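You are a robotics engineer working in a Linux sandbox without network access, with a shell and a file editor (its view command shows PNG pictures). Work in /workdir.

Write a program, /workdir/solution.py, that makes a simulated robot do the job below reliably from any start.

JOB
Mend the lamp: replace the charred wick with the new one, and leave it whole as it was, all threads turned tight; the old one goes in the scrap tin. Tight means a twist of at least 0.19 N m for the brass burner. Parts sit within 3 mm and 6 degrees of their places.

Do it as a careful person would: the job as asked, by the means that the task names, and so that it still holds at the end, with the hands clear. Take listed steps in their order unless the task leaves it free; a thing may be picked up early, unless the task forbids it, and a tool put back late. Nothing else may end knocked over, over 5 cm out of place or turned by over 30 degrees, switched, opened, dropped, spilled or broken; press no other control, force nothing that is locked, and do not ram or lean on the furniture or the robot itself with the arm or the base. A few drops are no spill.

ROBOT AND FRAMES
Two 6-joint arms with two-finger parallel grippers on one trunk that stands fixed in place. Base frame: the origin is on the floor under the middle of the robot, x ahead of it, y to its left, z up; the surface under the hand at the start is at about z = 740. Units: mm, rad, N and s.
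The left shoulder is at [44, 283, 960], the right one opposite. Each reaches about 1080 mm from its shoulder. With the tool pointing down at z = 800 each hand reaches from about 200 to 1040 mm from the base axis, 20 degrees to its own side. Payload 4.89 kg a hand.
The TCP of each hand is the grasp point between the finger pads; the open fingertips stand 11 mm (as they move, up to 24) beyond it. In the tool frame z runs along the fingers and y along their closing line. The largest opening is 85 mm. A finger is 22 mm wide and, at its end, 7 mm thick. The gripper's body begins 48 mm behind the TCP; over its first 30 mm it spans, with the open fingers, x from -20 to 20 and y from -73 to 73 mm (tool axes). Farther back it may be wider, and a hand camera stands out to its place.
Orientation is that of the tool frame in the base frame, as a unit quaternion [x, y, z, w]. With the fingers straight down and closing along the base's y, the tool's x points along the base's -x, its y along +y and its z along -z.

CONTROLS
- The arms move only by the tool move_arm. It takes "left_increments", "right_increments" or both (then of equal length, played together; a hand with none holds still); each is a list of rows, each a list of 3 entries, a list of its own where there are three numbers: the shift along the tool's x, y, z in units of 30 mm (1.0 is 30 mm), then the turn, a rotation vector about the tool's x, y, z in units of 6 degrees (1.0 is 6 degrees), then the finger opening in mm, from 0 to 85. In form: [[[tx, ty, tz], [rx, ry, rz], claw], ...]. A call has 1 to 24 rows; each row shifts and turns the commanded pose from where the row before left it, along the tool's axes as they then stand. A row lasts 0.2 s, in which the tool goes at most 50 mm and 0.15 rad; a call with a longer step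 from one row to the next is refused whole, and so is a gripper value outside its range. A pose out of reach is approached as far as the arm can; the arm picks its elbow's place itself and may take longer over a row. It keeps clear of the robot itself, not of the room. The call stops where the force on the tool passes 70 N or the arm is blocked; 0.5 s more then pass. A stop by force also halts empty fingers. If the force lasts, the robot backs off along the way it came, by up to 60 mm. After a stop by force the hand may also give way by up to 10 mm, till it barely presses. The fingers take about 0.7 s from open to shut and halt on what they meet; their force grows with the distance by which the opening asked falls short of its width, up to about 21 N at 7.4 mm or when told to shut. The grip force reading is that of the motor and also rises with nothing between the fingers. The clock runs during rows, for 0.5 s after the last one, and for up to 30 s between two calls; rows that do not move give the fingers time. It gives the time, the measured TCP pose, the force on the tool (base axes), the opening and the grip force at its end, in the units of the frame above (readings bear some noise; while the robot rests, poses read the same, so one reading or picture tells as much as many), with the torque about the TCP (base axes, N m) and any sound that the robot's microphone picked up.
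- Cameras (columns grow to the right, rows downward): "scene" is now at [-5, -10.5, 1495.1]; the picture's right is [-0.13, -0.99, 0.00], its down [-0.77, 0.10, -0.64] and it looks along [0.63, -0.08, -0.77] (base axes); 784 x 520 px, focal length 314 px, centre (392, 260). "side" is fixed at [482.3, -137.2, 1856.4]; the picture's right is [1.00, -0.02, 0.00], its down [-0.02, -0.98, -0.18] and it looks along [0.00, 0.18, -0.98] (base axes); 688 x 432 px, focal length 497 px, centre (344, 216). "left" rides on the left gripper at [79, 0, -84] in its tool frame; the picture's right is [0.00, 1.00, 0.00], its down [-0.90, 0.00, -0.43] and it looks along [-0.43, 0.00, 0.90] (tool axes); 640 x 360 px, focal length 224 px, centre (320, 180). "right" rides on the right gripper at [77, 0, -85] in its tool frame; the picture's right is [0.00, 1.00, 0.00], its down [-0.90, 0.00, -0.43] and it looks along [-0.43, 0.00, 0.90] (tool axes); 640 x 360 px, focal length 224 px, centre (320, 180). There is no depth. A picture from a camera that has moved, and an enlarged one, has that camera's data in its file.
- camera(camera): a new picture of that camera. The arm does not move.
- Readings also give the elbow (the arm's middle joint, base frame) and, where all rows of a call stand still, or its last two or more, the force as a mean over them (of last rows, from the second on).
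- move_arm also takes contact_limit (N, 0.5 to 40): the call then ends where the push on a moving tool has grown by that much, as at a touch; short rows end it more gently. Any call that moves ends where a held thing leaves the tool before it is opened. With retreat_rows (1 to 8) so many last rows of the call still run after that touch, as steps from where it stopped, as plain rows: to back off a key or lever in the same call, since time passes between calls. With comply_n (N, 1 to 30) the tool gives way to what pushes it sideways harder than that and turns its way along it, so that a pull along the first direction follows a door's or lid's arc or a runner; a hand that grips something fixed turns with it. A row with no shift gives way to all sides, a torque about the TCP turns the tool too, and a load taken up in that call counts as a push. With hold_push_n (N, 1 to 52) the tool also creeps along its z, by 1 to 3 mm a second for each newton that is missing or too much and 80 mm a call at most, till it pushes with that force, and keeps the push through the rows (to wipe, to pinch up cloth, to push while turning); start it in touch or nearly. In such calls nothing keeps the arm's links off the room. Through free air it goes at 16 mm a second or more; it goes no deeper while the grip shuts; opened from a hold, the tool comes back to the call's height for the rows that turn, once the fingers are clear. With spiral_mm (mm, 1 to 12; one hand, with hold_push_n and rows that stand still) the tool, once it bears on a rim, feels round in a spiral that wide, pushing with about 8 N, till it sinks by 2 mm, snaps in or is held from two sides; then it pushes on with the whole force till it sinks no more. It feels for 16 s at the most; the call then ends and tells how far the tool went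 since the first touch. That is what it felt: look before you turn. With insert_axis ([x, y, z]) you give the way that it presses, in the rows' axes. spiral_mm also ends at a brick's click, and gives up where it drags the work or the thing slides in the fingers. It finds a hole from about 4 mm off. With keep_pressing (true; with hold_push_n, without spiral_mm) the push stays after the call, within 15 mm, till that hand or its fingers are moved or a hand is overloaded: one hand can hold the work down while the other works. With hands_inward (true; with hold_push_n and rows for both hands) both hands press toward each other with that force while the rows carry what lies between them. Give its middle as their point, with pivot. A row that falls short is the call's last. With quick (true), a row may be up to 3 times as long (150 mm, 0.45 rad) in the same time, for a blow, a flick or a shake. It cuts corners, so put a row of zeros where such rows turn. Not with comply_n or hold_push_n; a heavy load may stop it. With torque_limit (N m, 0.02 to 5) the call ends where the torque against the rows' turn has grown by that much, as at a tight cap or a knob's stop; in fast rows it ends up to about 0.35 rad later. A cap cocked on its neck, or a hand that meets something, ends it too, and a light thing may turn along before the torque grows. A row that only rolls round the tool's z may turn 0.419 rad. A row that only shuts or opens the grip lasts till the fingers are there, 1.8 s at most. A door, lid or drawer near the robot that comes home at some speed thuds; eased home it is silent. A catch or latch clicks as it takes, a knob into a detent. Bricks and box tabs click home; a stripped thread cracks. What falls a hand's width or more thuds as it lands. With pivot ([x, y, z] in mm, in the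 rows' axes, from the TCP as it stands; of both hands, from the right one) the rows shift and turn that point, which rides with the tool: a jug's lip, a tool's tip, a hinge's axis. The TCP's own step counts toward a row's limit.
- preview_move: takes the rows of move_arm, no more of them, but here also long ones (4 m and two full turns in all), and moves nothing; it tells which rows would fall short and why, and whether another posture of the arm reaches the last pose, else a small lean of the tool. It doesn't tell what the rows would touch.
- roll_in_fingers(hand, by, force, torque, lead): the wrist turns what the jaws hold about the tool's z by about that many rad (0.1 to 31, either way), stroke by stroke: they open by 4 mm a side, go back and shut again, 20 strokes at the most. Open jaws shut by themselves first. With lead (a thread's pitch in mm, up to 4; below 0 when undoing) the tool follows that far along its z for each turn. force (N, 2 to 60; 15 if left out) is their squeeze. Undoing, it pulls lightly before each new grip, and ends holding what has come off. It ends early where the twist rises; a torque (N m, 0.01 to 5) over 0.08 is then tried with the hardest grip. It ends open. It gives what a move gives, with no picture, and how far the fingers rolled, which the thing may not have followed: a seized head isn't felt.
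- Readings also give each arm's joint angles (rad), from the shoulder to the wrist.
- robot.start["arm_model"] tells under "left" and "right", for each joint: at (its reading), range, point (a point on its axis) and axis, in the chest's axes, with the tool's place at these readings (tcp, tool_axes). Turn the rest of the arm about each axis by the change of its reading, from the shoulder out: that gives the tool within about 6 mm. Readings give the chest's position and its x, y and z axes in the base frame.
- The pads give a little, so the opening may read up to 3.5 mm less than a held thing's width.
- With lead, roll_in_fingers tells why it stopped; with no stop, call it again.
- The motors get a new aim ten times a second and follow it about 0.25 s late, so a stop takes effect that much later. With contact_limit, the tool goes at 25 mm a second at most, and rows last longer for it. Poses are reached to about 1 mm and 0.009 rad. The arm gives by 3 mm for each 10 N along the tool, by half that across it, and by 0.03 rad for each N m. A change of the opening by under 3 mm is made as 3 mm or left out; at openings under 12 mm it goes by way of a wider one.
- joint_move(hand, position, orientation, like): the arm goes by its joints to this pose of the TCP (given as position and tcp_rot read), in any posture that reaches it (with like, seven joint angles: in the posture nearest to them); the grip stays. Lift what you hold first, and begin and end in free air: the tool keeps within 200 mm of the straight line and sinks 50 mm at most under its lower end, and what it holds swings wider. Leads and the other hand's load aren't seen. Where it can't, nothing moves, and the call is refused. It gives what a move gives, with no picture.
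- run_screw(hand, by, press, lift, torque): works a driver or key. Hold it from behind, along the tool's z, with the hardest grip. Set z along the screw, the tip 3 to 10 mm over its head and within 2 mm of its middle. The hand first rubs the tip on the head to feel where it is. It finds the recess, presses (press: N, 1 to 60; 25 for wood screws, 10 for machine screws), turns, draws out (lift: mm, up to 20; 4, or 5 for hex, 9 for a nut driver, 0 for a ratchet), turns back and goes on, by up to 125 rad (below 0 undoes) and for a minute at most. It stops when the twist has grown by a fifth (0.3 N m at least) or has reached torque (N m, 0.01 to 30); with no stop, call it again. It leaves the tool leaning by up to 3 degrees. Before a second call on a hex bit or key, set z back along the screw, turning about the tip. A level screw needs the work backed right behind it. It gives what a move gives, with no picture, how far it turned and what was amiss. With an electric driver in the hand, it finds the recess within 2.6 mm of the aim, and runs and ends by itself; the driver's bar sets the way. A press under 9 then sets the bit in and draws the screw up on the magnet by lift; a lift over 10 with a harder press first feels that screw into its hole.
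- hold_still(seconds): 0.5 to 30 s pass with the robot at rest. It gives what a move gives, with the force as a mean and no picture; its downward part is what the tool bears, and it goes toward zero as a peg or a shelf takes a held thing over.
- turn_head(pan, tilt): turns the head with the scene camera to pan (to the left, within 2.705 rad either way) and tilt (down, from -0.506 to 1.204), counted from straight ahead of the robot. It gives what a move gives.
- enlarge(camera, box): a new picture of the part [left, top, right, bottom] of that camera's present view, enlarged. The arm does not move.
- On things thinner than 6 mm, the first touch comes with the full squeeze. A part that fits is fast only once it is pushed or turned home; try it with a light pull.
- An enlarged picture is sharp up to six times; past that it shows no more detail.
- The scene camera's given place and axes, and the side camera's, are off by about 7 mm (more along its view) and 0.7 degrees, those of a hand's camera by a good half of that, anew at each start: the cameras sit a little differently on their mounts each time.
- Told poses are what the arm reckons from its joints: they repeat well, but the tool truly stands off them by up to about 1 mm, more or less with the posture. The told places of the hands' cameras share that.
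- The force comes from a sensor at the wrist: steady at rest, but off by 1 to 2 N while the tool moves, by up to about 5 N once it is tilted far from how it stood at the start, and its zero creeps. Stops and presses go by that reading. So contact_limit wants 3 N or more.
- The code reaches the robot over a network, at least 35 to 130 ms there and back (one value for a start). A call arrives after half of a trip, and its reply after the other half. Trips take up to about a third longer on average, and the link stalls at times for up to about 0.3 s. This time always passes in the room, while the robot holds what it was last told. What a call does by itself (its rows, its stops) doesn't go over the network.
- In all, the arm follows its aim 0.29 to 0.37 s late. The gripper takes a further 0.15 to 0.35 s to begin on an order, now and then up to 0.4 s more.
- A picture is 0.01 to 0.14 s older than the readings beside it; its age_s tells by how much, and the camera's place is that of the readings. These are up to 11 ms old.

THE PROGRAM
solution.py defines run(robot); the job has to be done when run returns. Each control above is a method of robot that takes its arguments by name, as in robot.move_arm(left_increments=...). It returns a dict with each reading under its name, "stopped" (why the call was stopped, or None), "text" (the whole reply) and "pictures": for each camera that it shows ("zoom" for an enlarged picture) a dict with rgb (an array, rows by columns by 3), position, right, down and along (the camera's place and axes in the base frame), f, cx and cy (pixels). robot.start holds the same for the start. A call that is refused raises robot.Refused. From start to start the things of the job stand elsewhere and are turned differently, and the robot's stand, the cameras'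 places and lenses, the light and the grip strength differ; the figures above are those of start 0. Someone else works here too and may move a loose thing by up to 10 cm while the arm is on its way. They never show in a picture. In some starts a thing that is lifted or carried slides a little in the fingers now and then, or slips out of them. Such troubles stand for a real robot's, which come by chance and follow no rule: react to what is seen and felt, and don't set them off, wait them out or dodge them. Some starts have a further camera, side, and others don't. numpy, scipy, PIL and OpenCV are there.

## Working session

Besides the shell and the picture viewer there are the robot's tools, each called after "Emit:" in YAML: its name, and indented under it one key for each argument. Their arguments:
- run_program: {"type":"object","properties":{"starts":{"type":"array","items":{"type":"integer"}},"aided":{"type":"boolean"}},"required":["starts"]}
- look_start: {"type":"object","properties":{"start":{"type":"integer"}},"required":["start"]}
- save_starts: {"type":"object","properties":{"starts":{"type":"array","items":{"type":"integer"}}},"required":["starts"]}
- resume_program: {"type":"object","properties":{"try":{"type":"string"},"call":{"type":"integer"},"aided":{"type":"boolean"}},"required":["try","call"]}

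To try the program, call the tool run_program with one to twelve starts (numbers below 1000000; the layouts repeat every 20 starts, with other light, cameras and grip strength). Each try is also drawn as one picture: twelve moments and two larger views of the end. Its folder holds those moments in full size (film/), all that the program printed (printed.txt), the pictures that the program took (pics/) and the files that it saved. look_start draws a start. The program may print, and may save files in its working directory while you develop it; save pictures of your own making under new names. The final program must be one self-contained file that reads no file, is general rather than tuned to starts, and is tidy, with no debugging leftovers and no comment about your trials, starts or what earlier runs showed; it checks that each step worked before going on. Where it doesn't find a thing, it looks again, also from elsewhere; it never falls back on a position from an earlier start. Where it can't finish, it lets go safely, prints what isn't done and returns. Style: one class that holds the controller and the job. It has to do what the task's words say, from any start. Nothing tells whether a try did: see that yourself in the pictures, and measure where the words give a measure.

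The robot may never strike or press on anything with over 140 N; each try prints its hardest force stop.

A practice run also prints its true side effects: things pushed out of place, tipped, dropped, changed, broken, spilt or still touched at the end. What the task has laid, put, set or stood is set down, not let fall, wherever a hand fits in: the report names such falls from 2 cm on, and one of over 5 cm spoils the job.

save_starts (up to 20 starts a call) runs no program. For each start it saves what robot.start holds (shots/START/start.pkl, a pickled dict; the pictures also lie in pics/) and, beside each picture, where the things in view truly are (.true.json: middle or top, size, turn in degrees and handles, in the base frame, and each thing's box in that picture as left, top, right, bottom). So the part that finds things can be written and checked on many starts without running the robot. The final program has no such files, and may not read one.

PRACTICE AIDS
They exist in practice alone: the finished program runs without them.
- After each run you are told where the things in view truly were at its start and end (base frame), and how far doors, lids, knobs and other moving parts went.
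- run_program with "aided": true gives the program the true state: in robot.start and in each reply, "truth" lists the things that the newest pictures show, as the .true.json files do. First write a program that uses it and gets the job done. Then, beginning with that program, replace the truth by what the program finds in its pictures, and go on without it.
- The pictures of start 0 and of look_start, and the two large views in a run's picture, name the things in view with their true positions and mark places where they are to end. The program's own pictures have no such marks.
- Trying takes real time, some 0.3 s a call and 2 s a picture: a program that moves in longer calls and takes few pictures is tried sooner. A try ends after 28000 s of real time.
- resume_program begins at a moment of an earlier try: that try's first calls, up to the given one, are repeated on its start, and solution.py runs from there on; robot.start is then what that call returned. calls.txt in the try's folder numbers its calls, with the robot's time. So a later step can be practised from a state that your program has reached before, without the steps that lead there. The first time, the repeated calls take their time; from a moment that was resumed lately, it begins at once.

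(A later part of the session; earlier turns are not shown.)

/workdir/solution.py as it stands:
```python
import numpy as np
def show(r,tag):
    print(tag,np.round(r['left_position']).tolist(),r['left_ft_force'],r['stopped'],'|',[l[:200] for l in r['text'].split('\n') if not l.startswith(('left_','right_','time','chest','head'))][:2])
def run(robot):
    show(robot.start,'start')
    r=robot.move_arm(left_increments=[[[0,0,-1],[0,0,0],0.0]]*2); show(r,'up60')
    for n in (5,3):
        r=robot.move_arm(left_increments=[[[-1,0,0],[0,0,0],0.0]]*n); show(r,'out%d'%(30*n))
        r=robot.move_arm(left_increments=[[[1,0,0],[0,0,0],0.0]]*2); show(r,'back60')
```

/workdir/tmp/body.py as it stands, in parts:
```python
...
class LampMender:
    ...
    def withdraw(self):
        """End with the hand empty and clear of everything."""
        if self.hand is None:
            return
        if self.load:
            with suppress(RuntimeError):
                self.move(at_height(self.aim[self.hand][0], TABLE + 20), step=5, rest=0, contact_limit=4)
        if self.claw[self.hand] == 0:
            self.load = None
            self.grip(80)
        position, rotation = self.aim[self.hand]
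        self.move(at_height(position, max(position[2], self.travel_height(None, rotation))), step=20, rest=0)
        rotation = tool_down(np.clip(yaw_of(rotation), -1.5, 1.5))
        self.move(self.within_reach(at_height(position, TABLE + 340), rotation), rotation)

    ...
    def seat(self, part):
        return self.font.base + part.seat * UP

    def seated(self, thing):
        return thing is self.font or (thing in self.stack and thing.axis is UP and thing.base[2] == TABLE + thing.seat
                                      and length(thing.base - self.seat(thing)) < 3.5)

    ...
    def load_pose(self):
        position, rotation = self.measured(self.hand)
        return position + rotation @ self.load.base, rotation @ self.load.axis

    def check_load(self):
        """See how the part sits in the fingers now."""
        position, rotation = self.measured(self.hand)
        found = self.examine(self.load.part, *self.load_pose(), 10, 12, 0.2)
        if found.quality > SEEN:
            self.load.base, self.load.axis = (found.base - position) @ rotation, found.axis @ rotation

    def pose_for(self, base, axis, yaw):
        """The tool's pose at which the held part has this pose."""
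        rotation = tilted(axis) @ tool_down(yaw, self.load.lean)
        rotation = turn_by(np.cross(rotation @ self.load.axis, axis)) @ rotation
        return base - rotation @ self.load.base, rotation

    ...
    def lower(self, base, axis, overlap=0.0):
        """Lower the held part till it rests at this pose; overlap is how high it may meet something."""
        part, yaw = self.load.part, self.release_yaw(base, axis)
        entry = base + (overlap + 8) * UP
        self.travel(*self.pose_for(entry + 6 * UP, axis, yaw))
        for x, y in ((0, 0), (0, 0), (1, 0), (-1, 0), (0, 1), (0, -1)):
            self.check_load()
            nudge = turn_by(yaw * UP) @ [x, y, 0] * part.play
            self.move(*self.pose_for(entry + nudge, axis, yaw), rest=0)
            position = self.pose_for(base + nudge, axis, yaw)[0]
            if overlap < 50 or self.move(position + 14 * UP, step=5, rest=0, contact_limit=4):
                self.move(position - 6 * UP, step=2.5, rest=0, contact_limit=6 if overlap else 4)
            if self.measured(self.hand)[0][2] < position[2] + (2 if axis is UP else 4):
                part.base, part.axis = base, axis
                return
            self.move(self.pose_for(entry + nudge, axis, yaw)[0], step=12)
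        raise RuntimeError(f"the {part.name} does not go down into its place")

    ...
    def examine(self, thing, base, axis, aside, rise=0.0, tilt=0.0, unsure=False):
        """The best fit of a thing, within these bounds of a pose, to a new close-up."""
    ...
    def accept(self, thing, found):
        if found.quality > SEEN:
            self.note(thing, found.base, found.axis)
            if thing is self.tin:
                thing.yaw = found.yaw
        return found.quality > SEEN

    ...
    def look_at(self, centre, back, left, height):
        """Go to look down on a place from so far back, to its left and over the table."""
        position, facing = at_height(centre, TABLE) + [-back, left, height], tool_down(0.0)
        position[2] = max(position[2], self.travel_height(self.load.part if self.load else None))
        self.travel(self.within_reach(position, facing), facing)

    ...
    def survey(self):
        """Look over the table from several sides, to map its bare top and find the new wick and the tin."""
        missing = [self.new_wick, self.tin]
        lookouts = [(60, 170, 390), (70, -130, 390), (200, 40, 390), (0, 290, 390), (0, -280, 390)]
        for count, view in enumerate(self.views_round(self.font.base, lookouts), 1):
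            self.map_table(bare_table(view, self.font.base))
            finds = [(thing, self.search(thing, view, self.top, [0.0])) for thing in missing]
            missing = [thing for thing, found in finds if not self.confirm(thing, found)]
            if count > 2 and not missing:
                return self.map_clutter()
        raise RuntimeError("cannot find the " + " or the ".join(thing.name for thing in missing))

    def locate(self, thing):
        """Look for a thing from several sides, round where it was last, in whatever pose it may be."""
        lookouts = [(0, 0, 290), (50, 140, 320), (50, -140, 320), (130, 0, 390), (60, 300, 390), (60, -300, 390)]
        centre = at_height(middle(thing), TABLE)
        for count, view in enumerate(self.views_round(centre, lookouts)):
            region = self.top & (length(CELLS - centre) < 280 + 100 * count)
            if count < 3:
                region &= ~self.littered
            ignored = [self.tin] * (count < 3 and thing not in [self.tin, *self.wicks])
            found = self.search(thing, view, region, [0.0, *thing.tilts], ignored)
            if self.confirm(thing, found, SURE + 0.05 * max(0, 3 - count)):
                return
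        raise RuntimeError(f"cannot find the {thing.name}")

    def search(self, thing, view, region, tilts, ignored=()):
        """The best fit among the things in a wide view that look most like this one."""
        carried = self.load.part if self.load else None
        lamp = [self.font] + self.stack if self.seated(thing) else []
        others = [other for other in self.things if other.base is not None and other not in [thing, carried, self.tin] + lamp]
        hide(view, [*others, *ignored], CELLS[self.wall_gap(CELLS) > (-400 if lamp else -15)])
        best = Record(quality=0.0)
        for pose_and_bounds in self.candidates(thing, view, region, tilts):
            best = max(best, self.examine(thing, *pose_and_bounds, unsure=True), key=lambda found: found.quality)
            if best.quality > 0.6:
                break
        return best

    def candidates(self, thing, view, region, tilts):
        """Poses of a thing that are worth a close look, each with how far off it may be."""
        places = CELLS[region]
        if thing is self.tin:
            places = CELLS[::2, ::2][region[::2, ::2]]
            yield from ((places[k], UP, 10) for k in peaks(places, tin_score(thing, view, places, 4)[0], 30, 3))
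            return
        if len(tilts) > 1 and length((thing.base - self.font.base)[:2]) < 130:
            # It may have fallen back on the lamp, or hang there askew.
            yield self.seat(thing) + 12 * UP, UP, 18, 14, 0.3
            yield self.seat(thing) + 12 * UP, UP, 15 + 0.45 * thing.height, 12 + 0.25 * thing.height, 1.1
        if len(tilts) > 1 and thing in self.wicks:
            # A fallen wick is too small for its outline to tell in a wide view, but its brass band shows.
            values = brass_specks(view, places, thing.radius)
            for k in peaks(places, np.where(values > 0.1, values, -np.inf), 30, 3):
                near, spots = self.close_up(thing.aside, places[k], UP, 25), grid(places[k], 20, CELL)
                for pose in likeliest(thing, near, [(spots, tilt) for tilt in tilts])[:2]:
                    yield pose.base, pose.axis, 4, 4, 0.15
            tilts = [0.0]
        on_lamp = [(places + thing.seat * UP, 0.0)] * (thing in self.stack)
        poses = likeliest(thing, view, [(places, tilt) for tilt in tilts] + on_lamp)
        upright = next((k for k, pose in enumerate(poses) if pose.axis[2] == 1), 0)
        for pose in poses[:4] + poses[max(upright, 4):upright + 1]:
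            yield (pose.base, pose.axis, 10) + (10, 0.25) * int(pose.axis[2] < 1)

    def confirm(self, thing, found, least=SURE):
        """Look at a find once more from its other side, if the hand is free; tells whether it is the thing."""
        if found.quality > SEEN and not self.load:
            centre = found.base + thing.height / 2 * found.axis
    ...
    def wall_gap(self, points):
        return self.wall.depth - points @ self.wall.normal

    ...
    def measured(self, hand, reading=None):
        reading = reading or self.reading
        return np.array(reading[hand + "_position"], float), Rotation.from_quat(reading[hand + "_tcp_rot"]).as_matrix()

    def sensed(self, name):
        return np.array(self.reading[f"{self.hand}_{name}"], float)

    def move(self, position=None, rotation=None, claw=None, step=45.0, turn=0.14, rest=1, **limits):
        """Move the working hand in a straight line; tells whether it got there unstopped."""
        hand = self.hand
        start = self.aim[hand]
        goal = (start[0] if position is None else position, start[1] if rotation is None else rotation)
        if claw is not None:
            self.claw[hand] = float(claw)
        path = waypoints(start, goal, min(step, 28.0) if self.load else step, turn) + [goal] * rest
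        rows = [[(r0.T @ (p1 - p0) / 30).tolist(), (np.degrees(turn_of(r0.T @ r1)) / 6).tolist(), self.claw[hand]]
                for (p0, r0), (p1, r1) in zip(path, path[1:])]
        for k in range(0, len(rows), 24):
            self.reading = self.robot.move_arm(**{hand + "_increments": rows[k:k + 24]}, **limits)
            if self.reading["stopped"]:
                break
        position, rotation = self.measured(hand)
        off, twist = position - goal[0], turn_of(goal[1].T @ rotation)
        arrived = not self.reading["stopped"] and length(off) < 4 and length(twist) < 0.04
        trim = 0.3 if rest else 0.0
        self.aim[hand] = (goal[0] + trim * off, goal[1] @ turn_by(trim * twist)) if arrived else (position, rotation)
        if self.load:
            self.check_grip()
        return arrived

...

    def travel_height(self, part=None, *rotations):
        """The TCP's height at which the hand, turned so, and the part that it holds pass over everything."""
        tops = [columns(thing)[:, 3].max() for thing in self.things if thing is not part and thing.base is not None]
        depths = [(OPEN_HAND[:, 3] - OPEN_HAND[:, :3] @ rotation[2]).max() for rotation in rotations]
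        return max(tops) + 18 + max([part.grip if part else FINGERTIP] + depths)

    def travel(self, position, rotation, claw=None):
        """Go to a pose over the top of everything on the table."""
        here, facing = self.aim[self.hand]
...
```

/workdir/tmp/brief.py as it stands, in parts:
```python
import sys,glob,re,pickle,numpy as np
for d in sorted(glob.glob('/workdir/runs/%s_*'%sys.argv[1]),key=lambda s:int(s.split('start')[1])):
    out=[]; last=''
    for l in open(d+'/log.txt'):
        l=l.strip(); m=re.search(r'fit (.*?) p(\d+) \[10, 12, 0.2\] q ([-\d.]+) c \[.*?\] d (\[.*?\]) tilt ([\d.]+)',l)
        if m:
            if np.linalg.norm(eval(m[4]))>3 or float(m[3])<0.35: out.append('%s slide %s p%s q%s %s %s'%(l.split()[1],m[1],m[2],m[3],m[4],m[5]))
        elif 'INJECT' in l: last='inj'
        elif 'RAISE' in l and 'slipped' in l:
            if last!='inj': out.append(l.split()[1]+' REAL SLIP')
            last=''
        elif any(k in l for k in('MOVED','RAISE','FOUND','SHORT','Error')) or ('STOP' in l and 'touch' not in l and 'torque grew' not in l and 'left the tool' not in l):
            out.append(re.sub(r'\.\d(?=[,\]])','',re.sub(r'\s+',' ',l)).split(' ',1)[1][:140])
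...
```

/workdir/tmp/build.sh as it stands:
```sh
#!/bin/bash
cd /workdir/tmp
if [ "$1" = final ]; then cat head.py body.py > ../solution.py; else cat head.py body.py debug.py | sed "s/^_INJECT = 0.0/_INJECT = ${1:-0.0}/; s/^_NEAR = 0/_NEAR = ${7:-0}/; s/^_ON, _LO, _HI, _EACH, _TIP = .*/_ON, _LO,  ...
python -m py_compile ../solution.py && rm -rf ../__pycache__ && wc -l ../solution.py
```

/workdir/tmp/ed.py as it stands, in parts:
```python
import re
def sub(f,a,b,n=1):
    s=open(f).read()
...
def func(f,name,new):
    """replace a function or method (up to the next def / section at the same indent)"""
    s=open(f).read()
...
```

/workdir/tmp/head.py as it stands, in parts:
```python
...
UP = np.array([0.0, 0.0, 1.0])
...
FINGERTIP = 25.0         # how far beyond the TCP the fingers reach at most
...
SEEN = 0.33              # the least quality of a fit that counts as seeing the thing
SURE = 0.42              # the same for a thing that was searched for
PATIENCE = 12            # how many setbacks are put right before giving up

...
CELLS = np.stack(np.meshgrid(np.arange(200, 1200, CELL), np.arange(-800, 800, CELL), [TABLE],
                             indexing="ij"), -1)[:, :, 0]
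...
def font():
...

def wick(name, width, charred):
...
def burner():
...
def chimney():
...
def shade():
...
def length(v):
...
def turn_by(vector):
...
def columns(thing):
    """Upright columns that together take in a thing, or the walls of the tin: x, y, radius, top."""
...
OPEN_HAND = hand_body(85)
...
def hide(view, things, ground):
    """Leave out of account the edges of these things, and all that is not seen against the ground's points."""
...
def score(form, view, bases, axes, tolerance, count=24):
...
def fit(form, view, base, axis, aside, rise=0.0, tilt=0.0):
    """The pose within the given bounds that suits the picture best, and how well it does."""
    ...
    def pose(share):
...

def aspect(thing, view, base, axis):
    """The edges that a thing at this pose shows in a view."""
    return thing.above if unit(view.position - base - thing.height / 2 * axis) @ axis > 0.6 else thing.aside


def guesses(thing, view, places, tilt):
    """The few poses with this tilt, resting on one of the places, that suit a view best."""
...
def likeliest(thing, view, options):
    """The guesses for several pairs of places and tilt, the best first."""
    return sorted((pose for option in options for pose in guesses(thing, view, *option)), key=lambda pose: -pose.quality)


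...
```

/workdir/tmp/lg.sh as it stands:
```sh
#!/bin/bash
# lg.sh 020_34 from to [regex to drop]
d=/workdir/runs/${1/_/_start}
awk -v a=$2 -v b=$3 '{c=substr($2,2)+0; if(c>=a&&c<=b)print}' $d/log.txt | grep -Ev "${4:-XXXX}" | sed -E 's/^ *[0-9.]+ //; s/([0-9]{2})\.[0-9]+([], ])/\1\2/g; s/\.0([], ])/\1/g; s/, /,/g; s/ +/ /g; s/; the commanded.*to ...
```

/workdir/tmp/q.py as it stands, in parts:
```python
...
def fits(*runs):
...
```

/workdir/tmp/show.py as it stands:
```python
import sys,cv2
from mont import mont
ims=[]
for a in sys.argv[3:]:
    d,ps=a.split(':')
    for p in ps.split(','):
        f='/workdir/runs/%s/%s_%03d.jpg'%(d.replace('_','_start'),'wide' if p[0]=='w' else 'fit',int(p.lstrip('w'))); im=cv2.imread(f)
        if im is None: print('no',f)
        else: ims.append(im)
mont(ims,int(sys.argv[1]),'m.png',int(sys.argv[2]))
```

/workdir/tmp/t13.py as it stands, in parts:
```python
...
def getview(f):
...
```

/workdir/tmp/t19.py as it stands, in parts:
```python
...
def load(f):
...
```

```bash
cd /workdir/tmp; cat > t25.py <<'EOF'
from t13 import *
G=collections.defaultdict(list)
for name,mk in(('chimney',chimney),('shade',shade)):
  c=mk()
  for f in fits('019','020','022'):
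    if f['name']!=name or f['held'] or f['by'] not in('search','confirm','sight','look'): continue
    if f['q']<0.3 or not f['truth']: continue
    try: v=getview(f)
    except Exception: continue
    b,a=f['found']['base'],f['found']['axis']
    qa,qs=(score(x,v,b[None],a,t,72)[0] for x,t in((c.above,.3),(c.aside,.6)))
    G[name,'above' if aspect(c,v,b,a) is c.above else 'aside',f['by'] in('search','confirm'),bool(f['ok'])].append((qa,qs))
for k in sorted(G): print(k,len(G[k]),*[np.round(np.percentile(x,[0,10,50,90,100]),2) for x in np.array(G[k]).T])
EOF
python t25.py; python show.py 4 320 022_38:76,80,w74,w78 022_41:31,w29,w33,w37
```

```text
('chimney', 'above', False, True) 87 [0.59 0.65 0.72 0.8  0.85] [0.34 0.4  0.46 0.52 0.61]
('chimney', 'above', True, False) 50 [0.23 0.34 0.44 0.69 0.84] [0.09 0.22 0.37 0.48 0.72]
('chimney', 'above', True, True) 20 [0.47 0.49 0.69 0.78 0.85] [0.39 0.4  0.45 0.54 0.61]
('chimney', 'aside', False, False) 1 [0.28 0.28 0.28 0.28 0.28] [0.4 0.4 0.4 0.4 0.4]
('chimney', 'aside', False, True) 13 [0.41 0.43 0.53 0.57 0.62] [0.42 0.5  0.57 0.68 0.68]
('chimney', 'aside', True, False) 48 [0.23 0.32 0.45 0.65 0.7 ] [0.21 0.23 0.41 0.45 0.57]
('chimney', 'aside', True, True) 30 [0.37 0.38 0.48 0.62 0.66] [0.45 0.49 0.61 0.68 0.68]
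('shade', 'above', False, False) 1 [0.85 0.85 0.85 0.85 0.85] [0.64 0.64 0.64 0.64 0.64]
('shade', 'above', False, True) 107 [0.43 0.45 0.52 0.83 0.94] [0.44 0.51 0.6  0.68 0.77]
('shade', 'above', True, True) 10 [0.73 0.77 0.85 0.9  0.91] [0.61 0.61 0.66 0.75 0.75]
```

View /workdir/tmp/m.png

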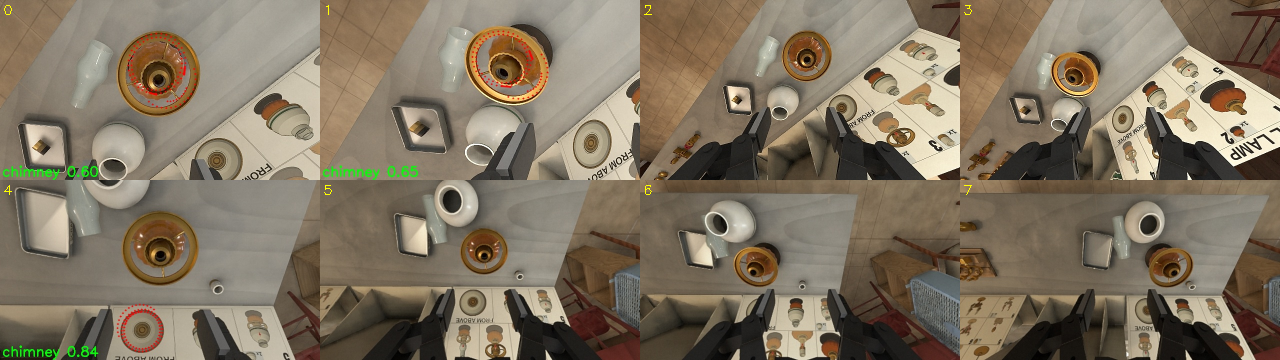

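```bash
cd /workdir/tmp; cat > e33.py <<'EOF'
from ed import *
B='body.py'; H='head.py'
func(B,'search','''
    def search(self, thing, view, region, tilts, ignored=()):
        """The best two fits among the things in a wide view that look most like this one."""
        carried = self.load.part if self.load else None
        lamp = [self.font] + self.stack if self.seated(thing) else []
        others = [other for other in self.things
                  if other.base is not None and other not in [thing, carried, self.tin] + lamp]
        hide(view, [*others, *ignored], CELLS[self.wall_gap(CELLS) > (-400 if lamp else -15)])
        finds = []
        for pose_and_bounds in self.candidates(thing, view, region, tilts):
            finds.append(self.examine(thing, *pose_and_bounds, unsure=True))
            if finds[-1].quality > 0.6:
                break
        return sorted(finds, key=lambda found: -found.quality)[:2]
''')
sub(B,"""        if len(tilts) > 1 and length((thing.base - self.font.base)[:2]) < 130:
            # It may have fallen back on the lamp, or hang there askew.
            yield self.seat(thing) + 12 * UP, UP, 18, 14, 0.3
            yield self.seat(thing) + 12 * UP, UP, 15 + 0.45 * thing.height, 12 + 0.25 * thing.height, 1.1
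""","""        near_lamp = len(tilts) > 1 and length((thing.base - self.font.base)[:2]) < 130
        if near_lamp:
            yield self.seat(thing) + 12 * UP, UP, 18, 14, 0.3
""")
sub(B,"""(10, 0.25) * int(pose.axis[2] < 1)
""","""(10, 0.25) * int(pose.axis[2] < 1)
        if near_lamp:
            # It may hang on the lamp askew.
            yield self.seat(thing) + 12 * UP, UP, 15 + 0.45 * thing.height, 12 + 0.25 * thing.height, 1.1
""")
func(B,'confirm','''
    def confirm(self, thing, finds, least=SURE):
        """Look at each find once more from its other side, if the hand is free; tells whether one is the thing."""
        for found in finds:
            if found.quality > SEEN and not self.load:
                centre = found.base + thing.height / 2 * found.axis
                self.look_at(centre, 20, np.copysign(100, centre[1] - self.aim[self.hand][0][1]), 290)
                freedom = (6, 0.15) if found.axis[2] < 1 else ()
                found = self.examine(thing, found.base, found.axis, 8, *freedom, unsure=True)
            if found.quality > least:
                return self.accept(thing, found)
        return False
''')
sub(B,"""            finds = [(thing, self.search(thing, view, self.top, [0.0])) for thing in missing]
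            missing = [thing for thing, found in finds if not self.confirm(thing, found)]""",
"""            searches = [(thing, self.search(thing, view, self.top, [0.0])) for thing in missing]
            missing = [thing for thing, finds in searches if not self.confirm(thing, finds)]""")
sub(B,"""            found = self.search(thing, view, region, [0.0, *thing.tilts], ignored)
            if self.confirm(thing, found,""","""            finds = self.search(thing, view, region, [0.0, *thing.tilts], ignored)
            if self.confirm(thing, finds,""")
# slides
func(B,'travel_height','''
    def travel_height(self, part=None, *rotations):
        """The TCP's height at which the hand, turned so, and the part that it holds pass over everything."""
        tops = [columns(thing)[:, 3].max() for thing in self.things if thing is not part and thing.base is not None]
        depths = [(OPEN_HAND[:, 3] - OPEN_HAND[:, :3] @ rotation[2]).max() + 18 for rotation in rotations]
        # The part may slide till its top is at the fingertips.
        return max(tops) + max([FINGERTIP + (part.height if part else 18)] + depths)
''')
sub(B,"""        found = self.examine(self.load.part, *self.load_pose(), 10, 12, 0.2)
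""","""        base, axis = self.load_pose()
        found = self.examine(self.load.part, base - 8 * UP, axis, 10, 20, 0.2)
""")
sub(B,"""        self.travel(*self.pose_for(entry + 6 * UP, axis, yaw))
""","""        self.travel(*self.pose_for(entry + (part.height + FINGERTIP - part.grip - 10) * UP, axis, yaw))
""")
sub(B,"""            self.move(*self.pose_for(entry + nudge, axis, yaw), rest=0)
""","""            self.move(*self.pose_for(entry + nudge, axis, yaw), step=12, rest=0)
""")
sub(B,"""            if self.reading["stopped"]:
                break
""","""            if self.reading["stopped"]:
                break
""")
sub(B,"""        self.aim[hand] = (goal[0] + trim * off, goal[1] @ turn_by(trim * twist)) if arrived else (position, rotation)
""","""        if arrived:
            self.aim[hand] = goal[0] + trim * off, goal[1] @ turn_by(trim * twist)
        else:
            pressing = not self.reading["stopped"] and length(self.sensed("ft_force")) > 10
            self.aim[hand] = goal if pressing else (position, rotation)
""")
EOF
python e33.py; cat > t26.py <<'EOF'
from t13 import *
G=collections.defaultdict(list)
P={'chimney':chimney(),'shade':shade(),'burner':burner(),'new wick':wick('a',25,0),'charred wick':wick('a',25,1)}
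n=collections.Counter()
for f in fits('017','019','020','022'):
    if f['by']!='check_load' or not f['truth']: continue
    c=P[f['name']]; n[f['name']]+=1
    if n[f['name']]>14: continue
    v=getview(f); asp=aspect(c,v,f['base'],f['axis'])
    for tag,d,rise in(('old',0,12),('wide',-8,20),('slid22',14,20)):
        r=fit(asp,v,f['base']+d*UP,f['axis'],10,rise,.2)
        e=r.base+c.height/2*r.axis-f['truth']['centre']
        G[f['name'],tag].append((r.quality,length(e[:2]),abs(e[2])))
for k in sorted(G): print(k,len(G[k]),*[np.round(np.percentile(x,[0,50,90,100]),2) for x in np.array(G[k]).T])
EOF
python t26.py
```

```text
('burner', 'old') 14 [0.56 0.62 0.68 0.72] [0.14 0.83 1.58 1.77] [0.04 0.26 0.54 0.88]
('burner', 'slid22') 14 [0.56 0.62 0.68 0.72] [0.14 0.83 1.58 1.77] [0.03 0.26 0.54 0.88]
('burner', 'wide') 14 [0.56 0.62 0.68 0.72] [0.14 0.81 1.58 1.77] [0.03 0.25 0.54 0.88]
('charred wick', 'old') 11 [0.49 0.58 0.6  0.61] [0.09 0.91 1.77 3.82] [0.07 0.27 0.83 4.35]
('charred wick', 'slid22') 11 [0.49 0.58 0.6  0.61] [0.1  0.92 1.79 3.79] [0.07 0.29 0.81 4.32]
('charred wick', 'wide') 11 [0.49 0.58 0.6  0.61] [0.16 0.88 1.79 3.77] [0.07 0.29 0.86 4.31]
('chimney', 'old') 14 [0.7  0.76 0.8  0.82] [0.22 0.73 1.42 1.82] [0.03 0.3  0.51 0.64]
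('chimney', 'slid22') 14 [0.7  0.76 0.79 0.82] [0.2  0.71 1.33 1.46] [0.09 0.32 0.45 0.64]
('chimney', 'wide') 14 [0.7  0.76 0.8  0.82] [0.22 0.73 1.42 1.79] [0.1  0.29 0.48 0.64]
('new wick', 'old') 14 [0.5  0.54 0.59 0.61] [0.14 1.2  1.47 2.08] [0.01 0.26 0.66 0.96]
('new wick', 'slid22') 14 [0.5  0.54 0.59 0.61] [0.14 1.17 1.48 2.08] [0.01 0.27 0.65 0.96]
('new wick', 'wide') 14 [0.45 0.54 0.59 0.61] [0.11 1.28 1.9  7.39] [0.01 0.25 0.89 5.14]
('shade', 'old') 14 [0.44 0.52 0.55 0.61] [0.16 0.9  1.11 1.85] [0.01 0.23 0.46 0.56]
('shade', 'slid22') 14 [0.44 0.52 0.55 0.61] [0.16 0.86 1.07 1.85] [0.02 0.22 0.53 1.66]
('shade', 'wide') 14 [0.41 0.52 0.55 0.61] [0.16 0.95 1.36 1.85] [0.02 0.22 2.   3.84]
```

```bash
cd /workdir/tmp; cat > e34.py <<'EOF'
from ed import *
B='body.py'; H='head.py'
func(B,'check_load','''
    def check_load(self):
        """See how the part sits in the fingers now; it may have slid down a long way."""
        position, rotation = self.measured(self.hand)
        base, axis = self.load_pose()
        found = self.examine(self.load.part, base, axis, 10, 10, 0.2)
        if found.quality < PLAIN:
            found = best_first([found, self.examine(self.load.part, base - 18 * UP, axis, 10, 10, 0.2)])[0]
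        if found.quality > SEEN:
            self.load.base, self.load.axis = (found.base - position) @ rotation, found.axis @ rotation
''')
sub(B,"finds[-1].quality > 0.6","finds[-1].quality > PLAIN")
sub(B,"sorted(finds, key=lambda found: -found.quality)[:2]","best_first(finds)[:2]")
sub(H,"PATIENCE = 12 ","PLAIN = 0.6              # the quality at which no better fit is looked for\nPATIENCE = 12 ")
sub(H,"    return sorted((pose for option in options for pose in guesses(thing, view, *option)), key=lambda pose: -pose.quality)","    return best_first(pose for option in options for pose in guesses(thing, view, *option))")
sub(H,"def aspect(thing","def best_first(fits):\n    return sorted(fits, key=lambda found: -found.quality)\n\n\ndef aspect(thing")
sub('brief.py',r"\[10, 12, 0.2\]",r"\[10, 1., 0.2\]")
sub('brief.py',"if np.linalg.norm(eval(m[4]))>3 or float(m[3])<0.35:","if np.linalg.norm(eval(m[4]))>3 and float(m[3])>0.42:")
EOF
python e34.py; ./build.sh 0.7 "" 30 190 2 1 45
```

```text
1440 ../solution.py
```

Emit:
run_program:
  starts: [37,38,41,42,43,44,45,46]
  aided: true

```text
start 37: the program ran to its end; ended at 718 s after 519 calls; force stops 0; side effects: none; picture: runs/025_start37/film.png
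truly, at the start (base frame, mm): oil lamp font middle [797.0, 239.0, 797.0], turned -79.0 degrees; wick middle [720.0, 344.0, 755.0], turned -41.0 degrees; glass chimney middle [797.0, 239.0, 896.0], turned -79.0 degrees; milk glass shade middle [797.0, 239.0, 890.0], turned -79.0 degrees; brass burner middle [797.0, 239.0, 842.0], turned -79.0 degrees; scrap tin top [807.0, -150.0, 744.0], turned -102.0 degrees; scrap tin middle [807.0, -150.0, 751.0], turned -102.0 degrees
truly, at the end (base frame, mm): oil lamp font middle [797.0, 240.0, 797.0], turned -79.0 degrees; wick middle [789.0, 237.0, 864.0], turned -151.0 degrees; glass chimney middle [823.0, 456.0, 805.0], turned -76.0 degrees; milk glass shade middle [640.0, 190.0, 792.0], turned -75.0 degrees; brass burner middle [760.0, 54.0, 764.0], turned -135.0 degrees; charred wick middle [806.0, -150.0, 759.0], turned -95.0 degrees; scrap tin top [807.0, -150.0, 744.0], turned -102.0 degrees; lamp leaflet middle [1016.0, 315.0, 873.0], turned -90.0 degrees
Setback: the shade slipped out of the fingers.
Setback: the chimney slipped out of the fingers.
Setback: the burner slipped out of the fingers.
Setback: the new wick slipped out of the fingers.
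Setback: the new wick slipped out of the fingers.
Setback: the new wick is not where it was.
Setback: the new wick is not where it was.
Setback: the new wick is not where it was.
Setback: the new wick is not where it was.
Setback: the new wick does not go down into its place.
Setback: the new wick is not where it was.
Setback: the new wick is not where it was.
Stopped: the new wick does not go down into its place. Not done: the new wick is not fitted; the burner is not fitted; the chimney is not fitted; the shade is not fitted.
real 1198 s, cpu 95 s, robot 718 s, pics 199, calls 519

start 38: the program ran to its end; ended at 338 s after 198 calls; force stops 0; side effects: none; picture: runs/025_start38/film.png
truly, at the start (base frame, mm): oil lamp font middle [575.0, 106.0, 797.0], turned -14.0 degrees; wick middle [390.0, 113.0, 755.0], turned 31.0 degrees; glass chimney middle [575.0, 106.0, 896.0], turned -14.0 degrees; milk glass shade middle [575.0, 106.0, 890.0], turned -14.0 degrees; brass burner middle [575.0, 106.0, 842.0], turned -14.0 degrees; scrap tin top [759.0, -154.0, 744.0], turned -6.0 degrees; lamp leaflet middle [718.0, 377.0, 873.0], turned -45.0 degrees; scrap tin middle [759.0, -154.0, 751.0], turned -6.0 degrees
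truly, at the end (base frame, mm): oil lamp font middle [575.0, 105.0, 797.0], turned -13.0 degrees; wick middle [390.0, 113.0, 755.0], turned 31.0 degrees; glass chimney middle [579.0, -62.0, 805.0], turned -18.0 degrees; milk glass shade middle [752.0, 24.0, 792.0], turned -14.0 degrees; brass burner middle [559.0, 253.0, 767.0], turned -150.0 degrees; charred wick middle [575.0, 106.0, 842.0], turned -15.0 degrees; scrap tin top [759.0, -154.0, 744.0], turned -6.0 degrees; lamp leaflet middle [718.0, 377.0, 873.0], turned -45.0 degrees
Setback: the chimney slipped out of the fingers.
Setback: the burner slipped out of the fingers.
Stopped: cannot find the burner. Not done: the new wick is not fitted; the burner is not fitted; the chimney is not fitted; the shade is not fitted; the charred wick is not in the tin.
real 588 s, cpu 110 s, robot 338 s, pics 105, calls 198

start 41: the program ran to its end; ended at 500 s after 308 calls; force stops 0; side effects: none; picture: runs/025_start41/film.png
truly, at the start (base frame, mm): oil lamp font middle [754.0, 270.0, 797.0], turned -81.0 degrees; wick middle [866.0, 409.0, 755.0], turned 35.0 degrees; glass chimney middle [754.0, 270.0, 896.0], turned -81.0 degrees; milk glass shade middle [754.0, 270.0, 890.0], turned -81.0 degrees; brass burner middle [754.0, 270.0, 842.0], turned -81.0 degrees; scrap tin top [727.0, 39.0, 744.0], turned 169.0 degrees; scrap tin middle [727.0, 39.0, 751.0], turned 169.0 degrees
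truly, at the end (base frame, mm): oil lamp font middle [754.0, 270.0, 797.0], turned -81.0 degrees; wick middle [754.0, 269.0, 842.0], turned 34.0 degrees; glass chimney middle [754.0, 270.0, 896.0], turned 51.0 degrees; milk glass shade middle [754.0, 270.0, 891.0], turned -82.0 degrees; brass burner middle [754.0, 270.0, 843.0], turned 15.0 degrees; charred wick middle [723.0, 38.0, 759.0], turned -36.0 degrees; scrap tin top [727.0, 38.0, 744.0], turned 169.0 degrees; lamp leaflet middle [1024.0, 359.0, 873.0], turned -90.0 degrees; scrap tin middle [727.0, 38.0, 751.0], turned 169.0 degrees
Setback: the shade slipped out of the fingers.
Setback: the chimney slipped out of the fingers.
Setback: the shade slipped out of the fingers.
The lamp is mended.
real 868 s, cpu 58 s, robot 500 s, pics 103, calls 308

start 42: the program ran to its end; ended at 639 s after 442 calls; force stops 0; side effects: ol chimney broken; picture: runs/025_start42/film.png
truly, at the start (base frame, mm): oil lamp font middle [685.0, 79.0, 797.0], turned -36.0 degrees; wick middle [484.0, 110.0, 755.0], turned 130.0 degrees; glass chimney middle [685.0, 79.0, 896.0], turned -36.0 degrees; milk glass shade middle [685.0, 79.0, 890.0], turned -36.0 degrees; brass burner middle [685.0, 79.0, 842.0], turned -36.0 degrees; scrap tin top [853.0, -109.0, 744.0], turned -22.0 degrees; lamp leaflet middle [718.0, 377.0, 873.0], turned -45.0 degrees; scrap tin middle [853.0, -109.0, 751.0], turned -22.0 degrees
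truly, at the end (base frame, mm): oil lamp font middle [687.0, 78.0, 797.0], turned -34.0 degrees; wick middle [687.0, 78.0, 842.0], turned 114.0 degrees; glass chimney middle [-3859.0, 5962.0, -60004.0], turned -39.0 degrees; milk glass shade middle [441.0, 263.0, 792.0], turned -35.0 degrees; brass burner middle [687.0, 78.0, 843.0], turned -24.0 degrees; charred wick middle [853.0, -111.0, 756.0], turned -45.0 degrees; scrap tin top [853.0, -109.0, 744.0], turned -22.0 degrees; scrap tin middle [853.0, -109.0, 751.0], turned -22.0 degrees; lamp leaflet middle [718.0, 377.0, 873.0], turned -45.0 degrees; tree leaflet middle [1022.0, 76.0, 873.0], turned 135.0 degrees
Setback: the burner slipped out of the fingers.
Setback: the charred wick slipped out of the fingers.
Setback: the hand met something on its way to the charred wick.
Setback: the new wick slipped out of the fingers.
Setback: the new wick slipped out of the fingers.
Setback: the burner slipped out of the fingers.
Setback: the chimney slipped out of the fingers.
Setback: the chimney slipped out of the fingers.
Stopped: the arm was stopped on its way. Not done: the chimney is not fitted; the shade is not fitted.
real 1042 s, cpu 64 s, robot 639 s, pics 160, calls 442

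start 43: the program ran to its end; ended at 634 s after 382 calls; force stops 0; side effects: none; picture: runs/025_start43/film.png
truly, at the start (base frame, mm): oil lamp font middle [659.0, 200.0, 797.0], turned -103.0 degrees; wick middle [619.0, 341.0, 755.0], turned -64.0 degrees; glass chimney middle [659.0, 200.0, 896.0], turned -103.0 degrees; milk glass shade middle [659.0, 200.0, 890.0], turned -103.0 degrees; brass burner middle [659.0, 200.0, 842.0], turned -103.0 degrees; scrap tin top [630.0, -193.0, 744.0], turned -77.0 degrees; scrap tin middle [630.0, -193.0, 751.0], turned -77.0 degrees
truly, at the end (base frame, mm): oil lamp font middle [658.0, 200.0, 797.0], turned -103.0 degrees; wick middle [658.0, 200.0, 842.0], turned -50.0 degrees; glass chimney middle [658.0, 201.0, 896.0], turned -125.0 degrees; milk glass shade middle [659.0, 199.0, 891.0], turned -105.0 degrees; brass burner middle [658.0, 200.0, 843.0], turned -41.0 degrees; charred wick middle [630.0, -192.0, 759.0], turned -103.0 degrees; scrap tin top [630.0, -193.0, 744.0], turned -77.0 degrees; lamp leaflet middle [974.0, 309.0, 873.0], turned -90.0 degrees; brass stem middle [595.0, -430.0, 762.0], turned -90.0 degrees; ruby bead middle [595.0, -497.0, 754.0], turned -90.0 degrees
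Setback: the shade slipped out of the fingers.
Setback: the chimney slipped out of the fingers.
Setback: the burner slipped out of the fingers.
Setback: the new wick slipped out of the fingers.
Setback: the burner slipped out of the fingers.
The lamp is mended.
real 1097 s, cpu 89 s, robot 634 s, pics 131, calls 382

start 44: the program ran to its end; ended at 567 s after 359 calls; force stops 0; side effects: none; picture: runs/025_start44/film.png
truly, at the start (base frame, mm): oil lamp font middle [804.0, 82.0, 797.0], turned -45.0 degrees; wick middle [601.0, -14.0, 755.0], turned -121.0 degrees; glass chimney middle [804.0, 82.0, 896.0], turned -45.0 degrees; milk glass shade middle [804.0, 82.0, 890.0], turned -45.0 degrees; brass burner middle [804.0, 82.0, 842.0], turned -45.0 degrees; scrap tin top [729.0, -89.0, 744.0], turned 13.0 degrees; scrap tin middle [729.0, -89.0, 751.0], turned 13.0 degrees
truly, at the end (base frame, mm): oil lamp font middle [804.0, 81.0, 797.0], turned -44.0 degrees; wick middle [805.0, 81.0, 842.0], turned -131.0 degrees; glass chimney middle [805.0, 81.0, 896.0], turned -45.0 degrees; milk glass shade middle [807.0, 81.0, 891.0], turned -46.0 degrees; brass burner middle [804.0, 81.0, 843.0], turned 168.0 degrees; charred wick middle [729.0, -90.0, 759.0], turned -45.0 degrees; scrap tin top [729.0, -89.0, 744.0], turned 13.0 degrees; lamp leaflet middle [1027.0, 209.0, 873.0], turned -91.0 degrees; scrap tin middle [729.0, -89.0, 751.0], turned 13.0 degrees
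Setback: the shade slipped out of the fingers.
Setback: the new wick slipped out of the fingers.
Setback: the burner slipped out of the fingers.
Setback: the burner slipped out of the fingers.
Setback: the chimney slipped out of the fingers.
The lamp is mended.
real 926 s, cpu 44 s, robot 567 s, pics 118, calls 359

start 45: the program ran to its end; ended at 258 s after 148 calls; force stops 0; side effects: ol chimney broken; picture: runs/025_start45/film.png
truly, at the start (base frame, mm): oil lamp font middle [655.0, 243.0, 797.0], turned -135.0 degrees; wick middle [739.0, 355.0, 755.0], turned -106.0 degrees; glass chimney middle [655.0, 243.0, 896.0], turned -135.0 degrees; milk glass shade middle [655.0, 243.0, 890.0], turned -135.0 degrees; brass burner middle [655.0, 243.0, 842.0], turned -135.0 degrees; scrap tin top [703.0, -97.0, 744.0], turned -108.0 degrees; scrap tin middle [703.0, -97.0, 751.0], turned -108.0 degrees
truly, at the end (base frame, mm): oil lamp font middle [655.0, 243.0, 797.0], turned -135.0 degrees; wick middle [739.0, 355.0, 755.0], turned -106.0 degrees; glass chimney middle [1775.0, 7525.0, -60054.0], turned -7.0 degrees; milk glass shade middle [592.0, 424.0, 792.0], turned -134.0 degrees; brass burner middle [655.0, 243.0, 842.0], turned -135.0 degrees; charred wick middle [655.0, 244.0, 842.0], turned -135.0 degrees; scrap tin top [703.0, -97.0, 744.0], turned -108.0 degrees; scrap tin middle [703.0, -97.0, 751.0], turned -108.0 degrees; brass stem middle [595.0, -430.0, 762.0], turned -90.0 degrees; scrolled arm middle [733.0, -457.0, 781.0], turned 0.0 degrees; ruby bead middle [595.0, -497.0, 754.0], turned -90.0 degrees; tree leaflet middle [976.0, -119.0, 873.0], turned 90.0 degrees; scrolled arm middle [733.0, -499.0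, 781.0], turned 0.0 degrees
Setback: the shade slipped out of the fingers.
Setback: the chimney slipped out of the fingers.
Stopped: cannot find the chimney. Not done: the new wick is not fitted; the burner is not fitted; the chimney is not fitted; the shade is not fitted; the charred wick is not in the tin.
real 509 s, cpu 127 s, robot 258 s, pics 90, calls 148

start 46: the program ran to its end; ended at 573 s after 334 calls; force stops 0; side effects: none; picture: runs/025_start46/film.png
truly, at the start (base frame, mm): oil lamp font middle [576.0, 54.0, 797.0], turned -112.0 degrees; wick middle [685.0, 230.0, 755.0], turned -82.0 degrees; glass chimney middle [576.0, 54.0, 896.0], turned -112.0 degrees; milk glass shade middle [576.0, 54.0, 890.0], turned -112.0 degrees; brass burner middle [576.0, 54.0, 842.0], turned -112.0 degrees; scrap tin top [550.0, -133.0, 744.0], turned -39.0 degrees; lamp leaflet middle [874.0, 159.0, 873.0], turned -90.0 degrees; scrap tin middle [550.0, -133.0, 751.0], turned -39.0 degrees
truly, at the end (base frame, mm): oil lamp font middle [576.0, 54.0, 797.0], turned -112.0 degrees; wick middle [576.0, 54.0, 842.0], turned -80.0 degrees; glass chimney middle [575.0, 53.0, 896.0], turned 158.0 degrees; milk glass shade middle [575.0, 55.0, 891.0], turned -99.0 degrees; brass burner middle [576.0, 54.0, 843.0], turned -18.0 degrees; charred wick middle [549.0, -133.0, 759.0], turned -98.0 degrees; scrap tin top [550.0, -133.0, 744.0], turned -39.0 degrees; scrap tin middle [550.0, -133.0, 751.0], turned -39.0 degrees; lamp leaflet middle [874.0, 159.0, 873.0], turned -90.0 degrees; brass stem middle [495.0, -580.0, 762.0], turned -90.0 degrees; ruby bead middle [495.0, -647.0, 754.0], turned -90.0 degrees
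Setback: the shade slipped out of the fingers.
Setback: the new wick slipped out of the fingers.
Setback: the chimney slipped out of the fingers.
The lamp is mended.
real 918 s, cpu 81 s, robot 573 s, pics 116, calls 334
```

```bash
cd /workdir/tmp; python brief.py 025 16 | grep -v "^ *c[0-9]* slide" | sed 's/ truth / T/; s/, /,/g; s/ stack/ s/' | cut -c1-120
```

```text
== 025_start37 Stopped: the new wick does not go down into its place. Not done: the new wick is not fitted; the burner i
    c40 FOUND shade [796,240,890] axis [0,0,1] T[797,239,890] 0 s 4
    c86 FOUND chimney [797,242,896] axis [0,0,1] T[797,240,896] 0 s 3
    c131 REAL SLIP
    c138 FOUND burner [797,241,845] axis [0,0,1] T[797,240,846] 0 s 2
    c204 FOUND new wick [845,361,752] axis [0.86,0,-0.01] T[845,361,752] 90 s 0
    c267 FOUND new wick [801,402,768] axis [0,-0.07,-0.99] T[802,401,755] 180 s 0
    c272 RAISE the new wick is not where it was
    c280 FOUND new wick [802,402,761] axis [-0.14,-0.14,0.98] T[802,401,755] 180 s 0
    c288 MOVED glass chimney [823,456,805] -> [827,462,807] tilt 6 since c287
    c291 MOVED glass chimney [827,462,807] -> [823,456,805] tilt 0 since c290
    c329 RAISE the new wick is not where it was
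    c337 FOUND new wick [663,375,761] axis [-0.15,-0.15,0.98] T[663,374,755] 180 s 0
    c348 RAISE the new wick is not where it was
    c356 FOUND new wick [663,375,762] axis [-0.15,-0.14,0.98] T[663,375,755] 180 s 0
    c367 RAISE the new wick is not where it was
== 025_start38 Stopped: cannot find the burner. Not done: the new wick is not fitted; the burner is not fitted; the chim
    c51 MOVED glass chimney [563,115,933] -> [461,327,785] tilt 81 since c50
    c52 MOVED glass chimney [461,327,785] -> [465,315,766] tilt 98 since c51
    c82 FOUND chimney [465,314,763] axis [0.08,-0.99,-0.12] T[465,315,766] 98 s 2
    c194 RAISE cannot find the burner
== 025_start41 The lamp is mended.
    c39 FOUND shade [753,270,890] axis [0,0,1] T[754,270,890] 0 s 4
    c80 FOUND chimney [730,155,764] axis [-0.87,-0.46,-0.18] T[731,155,766] 98 s 2
    c266 FOUND shade [752,261,895] axis [0.01,0.16,0.99] T[753,262,894] 9 s 4
== 025_start42 Stopped: the arm was stopped on its way. Not done: the chimney is not fitted; the shade is not fitted.
    c94 FOUND burner [587,85,780] axis [-0.53,0.06,0.85] T[588,85,780] 32 s 1
    c160 FOUND charred wick [765,2,753] axis [0.24,0.97,0.01] T[765,3,752] 90 s 0
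    c167 RAISE the hand met something on its way to the charred wick
    c181 FOUND charred wick [765,1,752] axis [0.26,0.97,-0.03] T[765,3,752] 90 s 0
    c225 FOUND new wick [686,79,842] axis [0,0,1] T[686,79,842] 0 s 1
    c263 FOUND new wick [686,78,842] axis [0,0,1] T[686,79,842] 0 s 1
    c320 FOUND burner [686,79,847] axis [-0,0,1] T[685,79,846] 0 s 2
    c407 FOUND chimney [690,81,896] axis [0,0,1] T[687,78,896] 0 s 3
    c438 SHORT [705,58,1054] for [705,59,1086] [0.42,1.12,0,0.03,0.93,1.41,-0.38]
    c438 RAISE the arm was stopped on its way
    c441 SHORT [703,57,1061] for [705,58,1086] [0.42,1,0,0.04,0.93,1.41,-0.38]
== 025_start43 The lamp is mended.
    c39 FOUND shade [657,201,890] axis [0,0,1] T[659,202,890] 0 s 4
    c94 FOUND chimney [634,475,766] axis [0.11,-0.98,-0.16] T[635,476,766] 98 s 2
    c151 FOUND burner [658,200,846] axis [0,0,1] T[659,200,846] 0 s 2
    c216 FOUND new wick [659,200,842] axis [0,0,1] T[659,200,842] 0 s 1
    c276 FOUND burner [658,200,846] axis [0,0,1] T[659,200,846] 0 s 2
== 025_start44 The lamp is mended.
    c39 FOUND shade [802,80,890] axis [0,0,1] T[804,82,890] 0 s 4
    c150 FOUND new wick [808,-66,755] axis [0,0,1] T[810,-65,755] 0 s 0
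    c193 FOUND burner [803,81,847] axis [0,0,1] T[804,82,846] 0 s 2
    c237 FOUND burner [894,364,771] axis [-0.37,0.01,0.93] T[895,366,771] 22 s 1
    c301 FOUND chimney [806,81,896] axis [0,0,1] T[804,81,896] 0 s 3
== 025_start45 Stopped: cannot find the chimney. Not done: the new wick is not fitted; the burner is not fitted; the chi
    c39 FOUND shade [650,247,894] axis [0.08,-0.07,0.99] T[651,248,894] 6 s 4
    c144 RAISE cannot find the chimney
== 025_start46 The lamp is mended.
    c40 FOUND shade [575,56,890] axis [0,0,1] T[576,56,890] 0 s 4
    c150 FOUND new wick [574,54,842] axis [0,0,1] T[575,54,842] 0 s 1
    c270 FOUND chimney [592,311,764] axis [-0.15,-0.98,-0.13] T[593,312,766] 98 s 2
```

```bash
cd /workdir/tmp; grep " T {" ../runs/025_start38/log.txt | grep -o "'brass burner': ([^)]*)"; ./lg.sh 025_42 407 445 "grip|check_load" | cut -c1-150; grep -h -A2 "INJECT chimney" ../runs/025_start4[25]/log.txt ../runs/025_start38/log.txt | grep -v recover| cut -c1-220
```

```text
'brass burner': ([559.0, 253.0, 767.0], 157)
c407 fit chimney confirm p148 [8,6,0.15] q 0.61 c [689,80,894] d [3.9,3.9,-2.6] tilt 1.55 ERR [2.4,2.3,-2] ttilt 0
c407 FOUND chimney [690,81,896] axis [0,0,1] truth [687,78,896] 0 stack 3
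c407 > bring chimney set_aside
c407 < plan chimney [[608,-80,740],[0,0,1]] = ['right',0.79,0]
c407 > pick chimney right 0.79 0.0
c409 fit chimney sight p149 [15,6,0.15] q 0.77 c [687,77,896] d [-3.2,-4.5,0.8] tilt 0.36 ERR [0.42,-0.78,0.76] ttilt 0
c412 fit chimney sight p150 [8] q 0.63 c [686,78,896] d [-0.7,1.4,0] tilt 0 ERR [-0.07,0.28,0] ttilt 0
c415 fit chimney sight p151 [8] q 0.72 c [686,78,896] d [-0.26,-0.32,0] tilt 0 ERR [-0.33,-0.04,0] ttilt 0
c416 > lower [608,-80,740] [0,0,1]
c421 STOP row 6 (right hand): touch [609,-78,854] F [0.1,-0.4,0.3] Tz 0.03 w 34.0
c421 at [609,-78,854] F [0.1,-0.4,0.3]
c421 > let_go
c424 fit chimney let_go p153 [6,6,0.12] q 0.67 c [608,-80,805] d [0.31,-0.08,0.16] tilt 0.26 ERR [1,0,0.2] ttilt 0
c426 fit burner sight p154 [15] q 0.85 c [687,77,842] d [0.28,-0.77,0] tilt 0 ERR [0.58,-0.06,-0.5] ttilt 0
c426 > bring chimney put_on_lamp
c426 < plan chimney [[687,77,831],[0,0,1]] = ['right',0.79,0]
c426 > pick chimney right 0.79 0.0
c428 fit chimney sight p155 [15] q 0.74 c [607,-80,805] d [-0.44,-0.12,0] tilt 0 ERR [0.87,-0.19,0] ttilt 0
c430 fit chimney sight p156 [8] q 0.74 c [607,-79,805] d [-0.32,0.42,0] tilt 0 ERR [0.56,0.22,0] ttilt 0
c432 fit chimney sight p157 [8] q 0.76 c [608,-80,805] d [0.94,-0.52,0] tilt 0 ERR [0.5,-0.3,0] ttilt 0
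c435 fit burner sight p158 [15] q 0.77 c [687,77,842] d [0.05,-0.44,0] tilt 0 ERR [0.63,-0.5,-0.5] ttilt 0
c435 > lower [687,77,831] [0,0,1] 36.0
c436 INJECT chimney
c436 SOUND heard: crash,thud
c436 RAISE the chimney slipped out of the fingers
c436 > recover chimney
c437 > locate chimney
c438 SHORT [705,58,1054] for [705,59,1086] [0.42,1.12,0,0.03,0.93,1.41,-0.38]
c438 RAISE the arm was stopped on its way
c440 T {'oil lamp font': ([687,78,797],0),'wick': ([687,78,842],0),'glass chimney': ([-3859,5962,-60004],94),'milk glass shade': ([441,263,792],0),'br
c440 > withdraw
c441 SHORT [703,57,1061] for [705,58,1086] [0.42,1.1,0,0.04,0.93,1.41,-0.38]
 579.1 c400    INJECT chimney
 582.8 c400   RAISE the chimney slipped out of the fingers
--
 631.1 c436    INJECT chimney
 634.3 c436    SOUND heard: crash, thud
 634.3 c436   RAISE the chimney slipped out of the fingers
--
  92.7 c66    INJECT chimney
  94.8 c66   RAISE the chimney slipped out of the fingers
--
  71.9 c49    INJECT chimney
  75.5 c49   RAISE the chimney slipped out of the fingers
```

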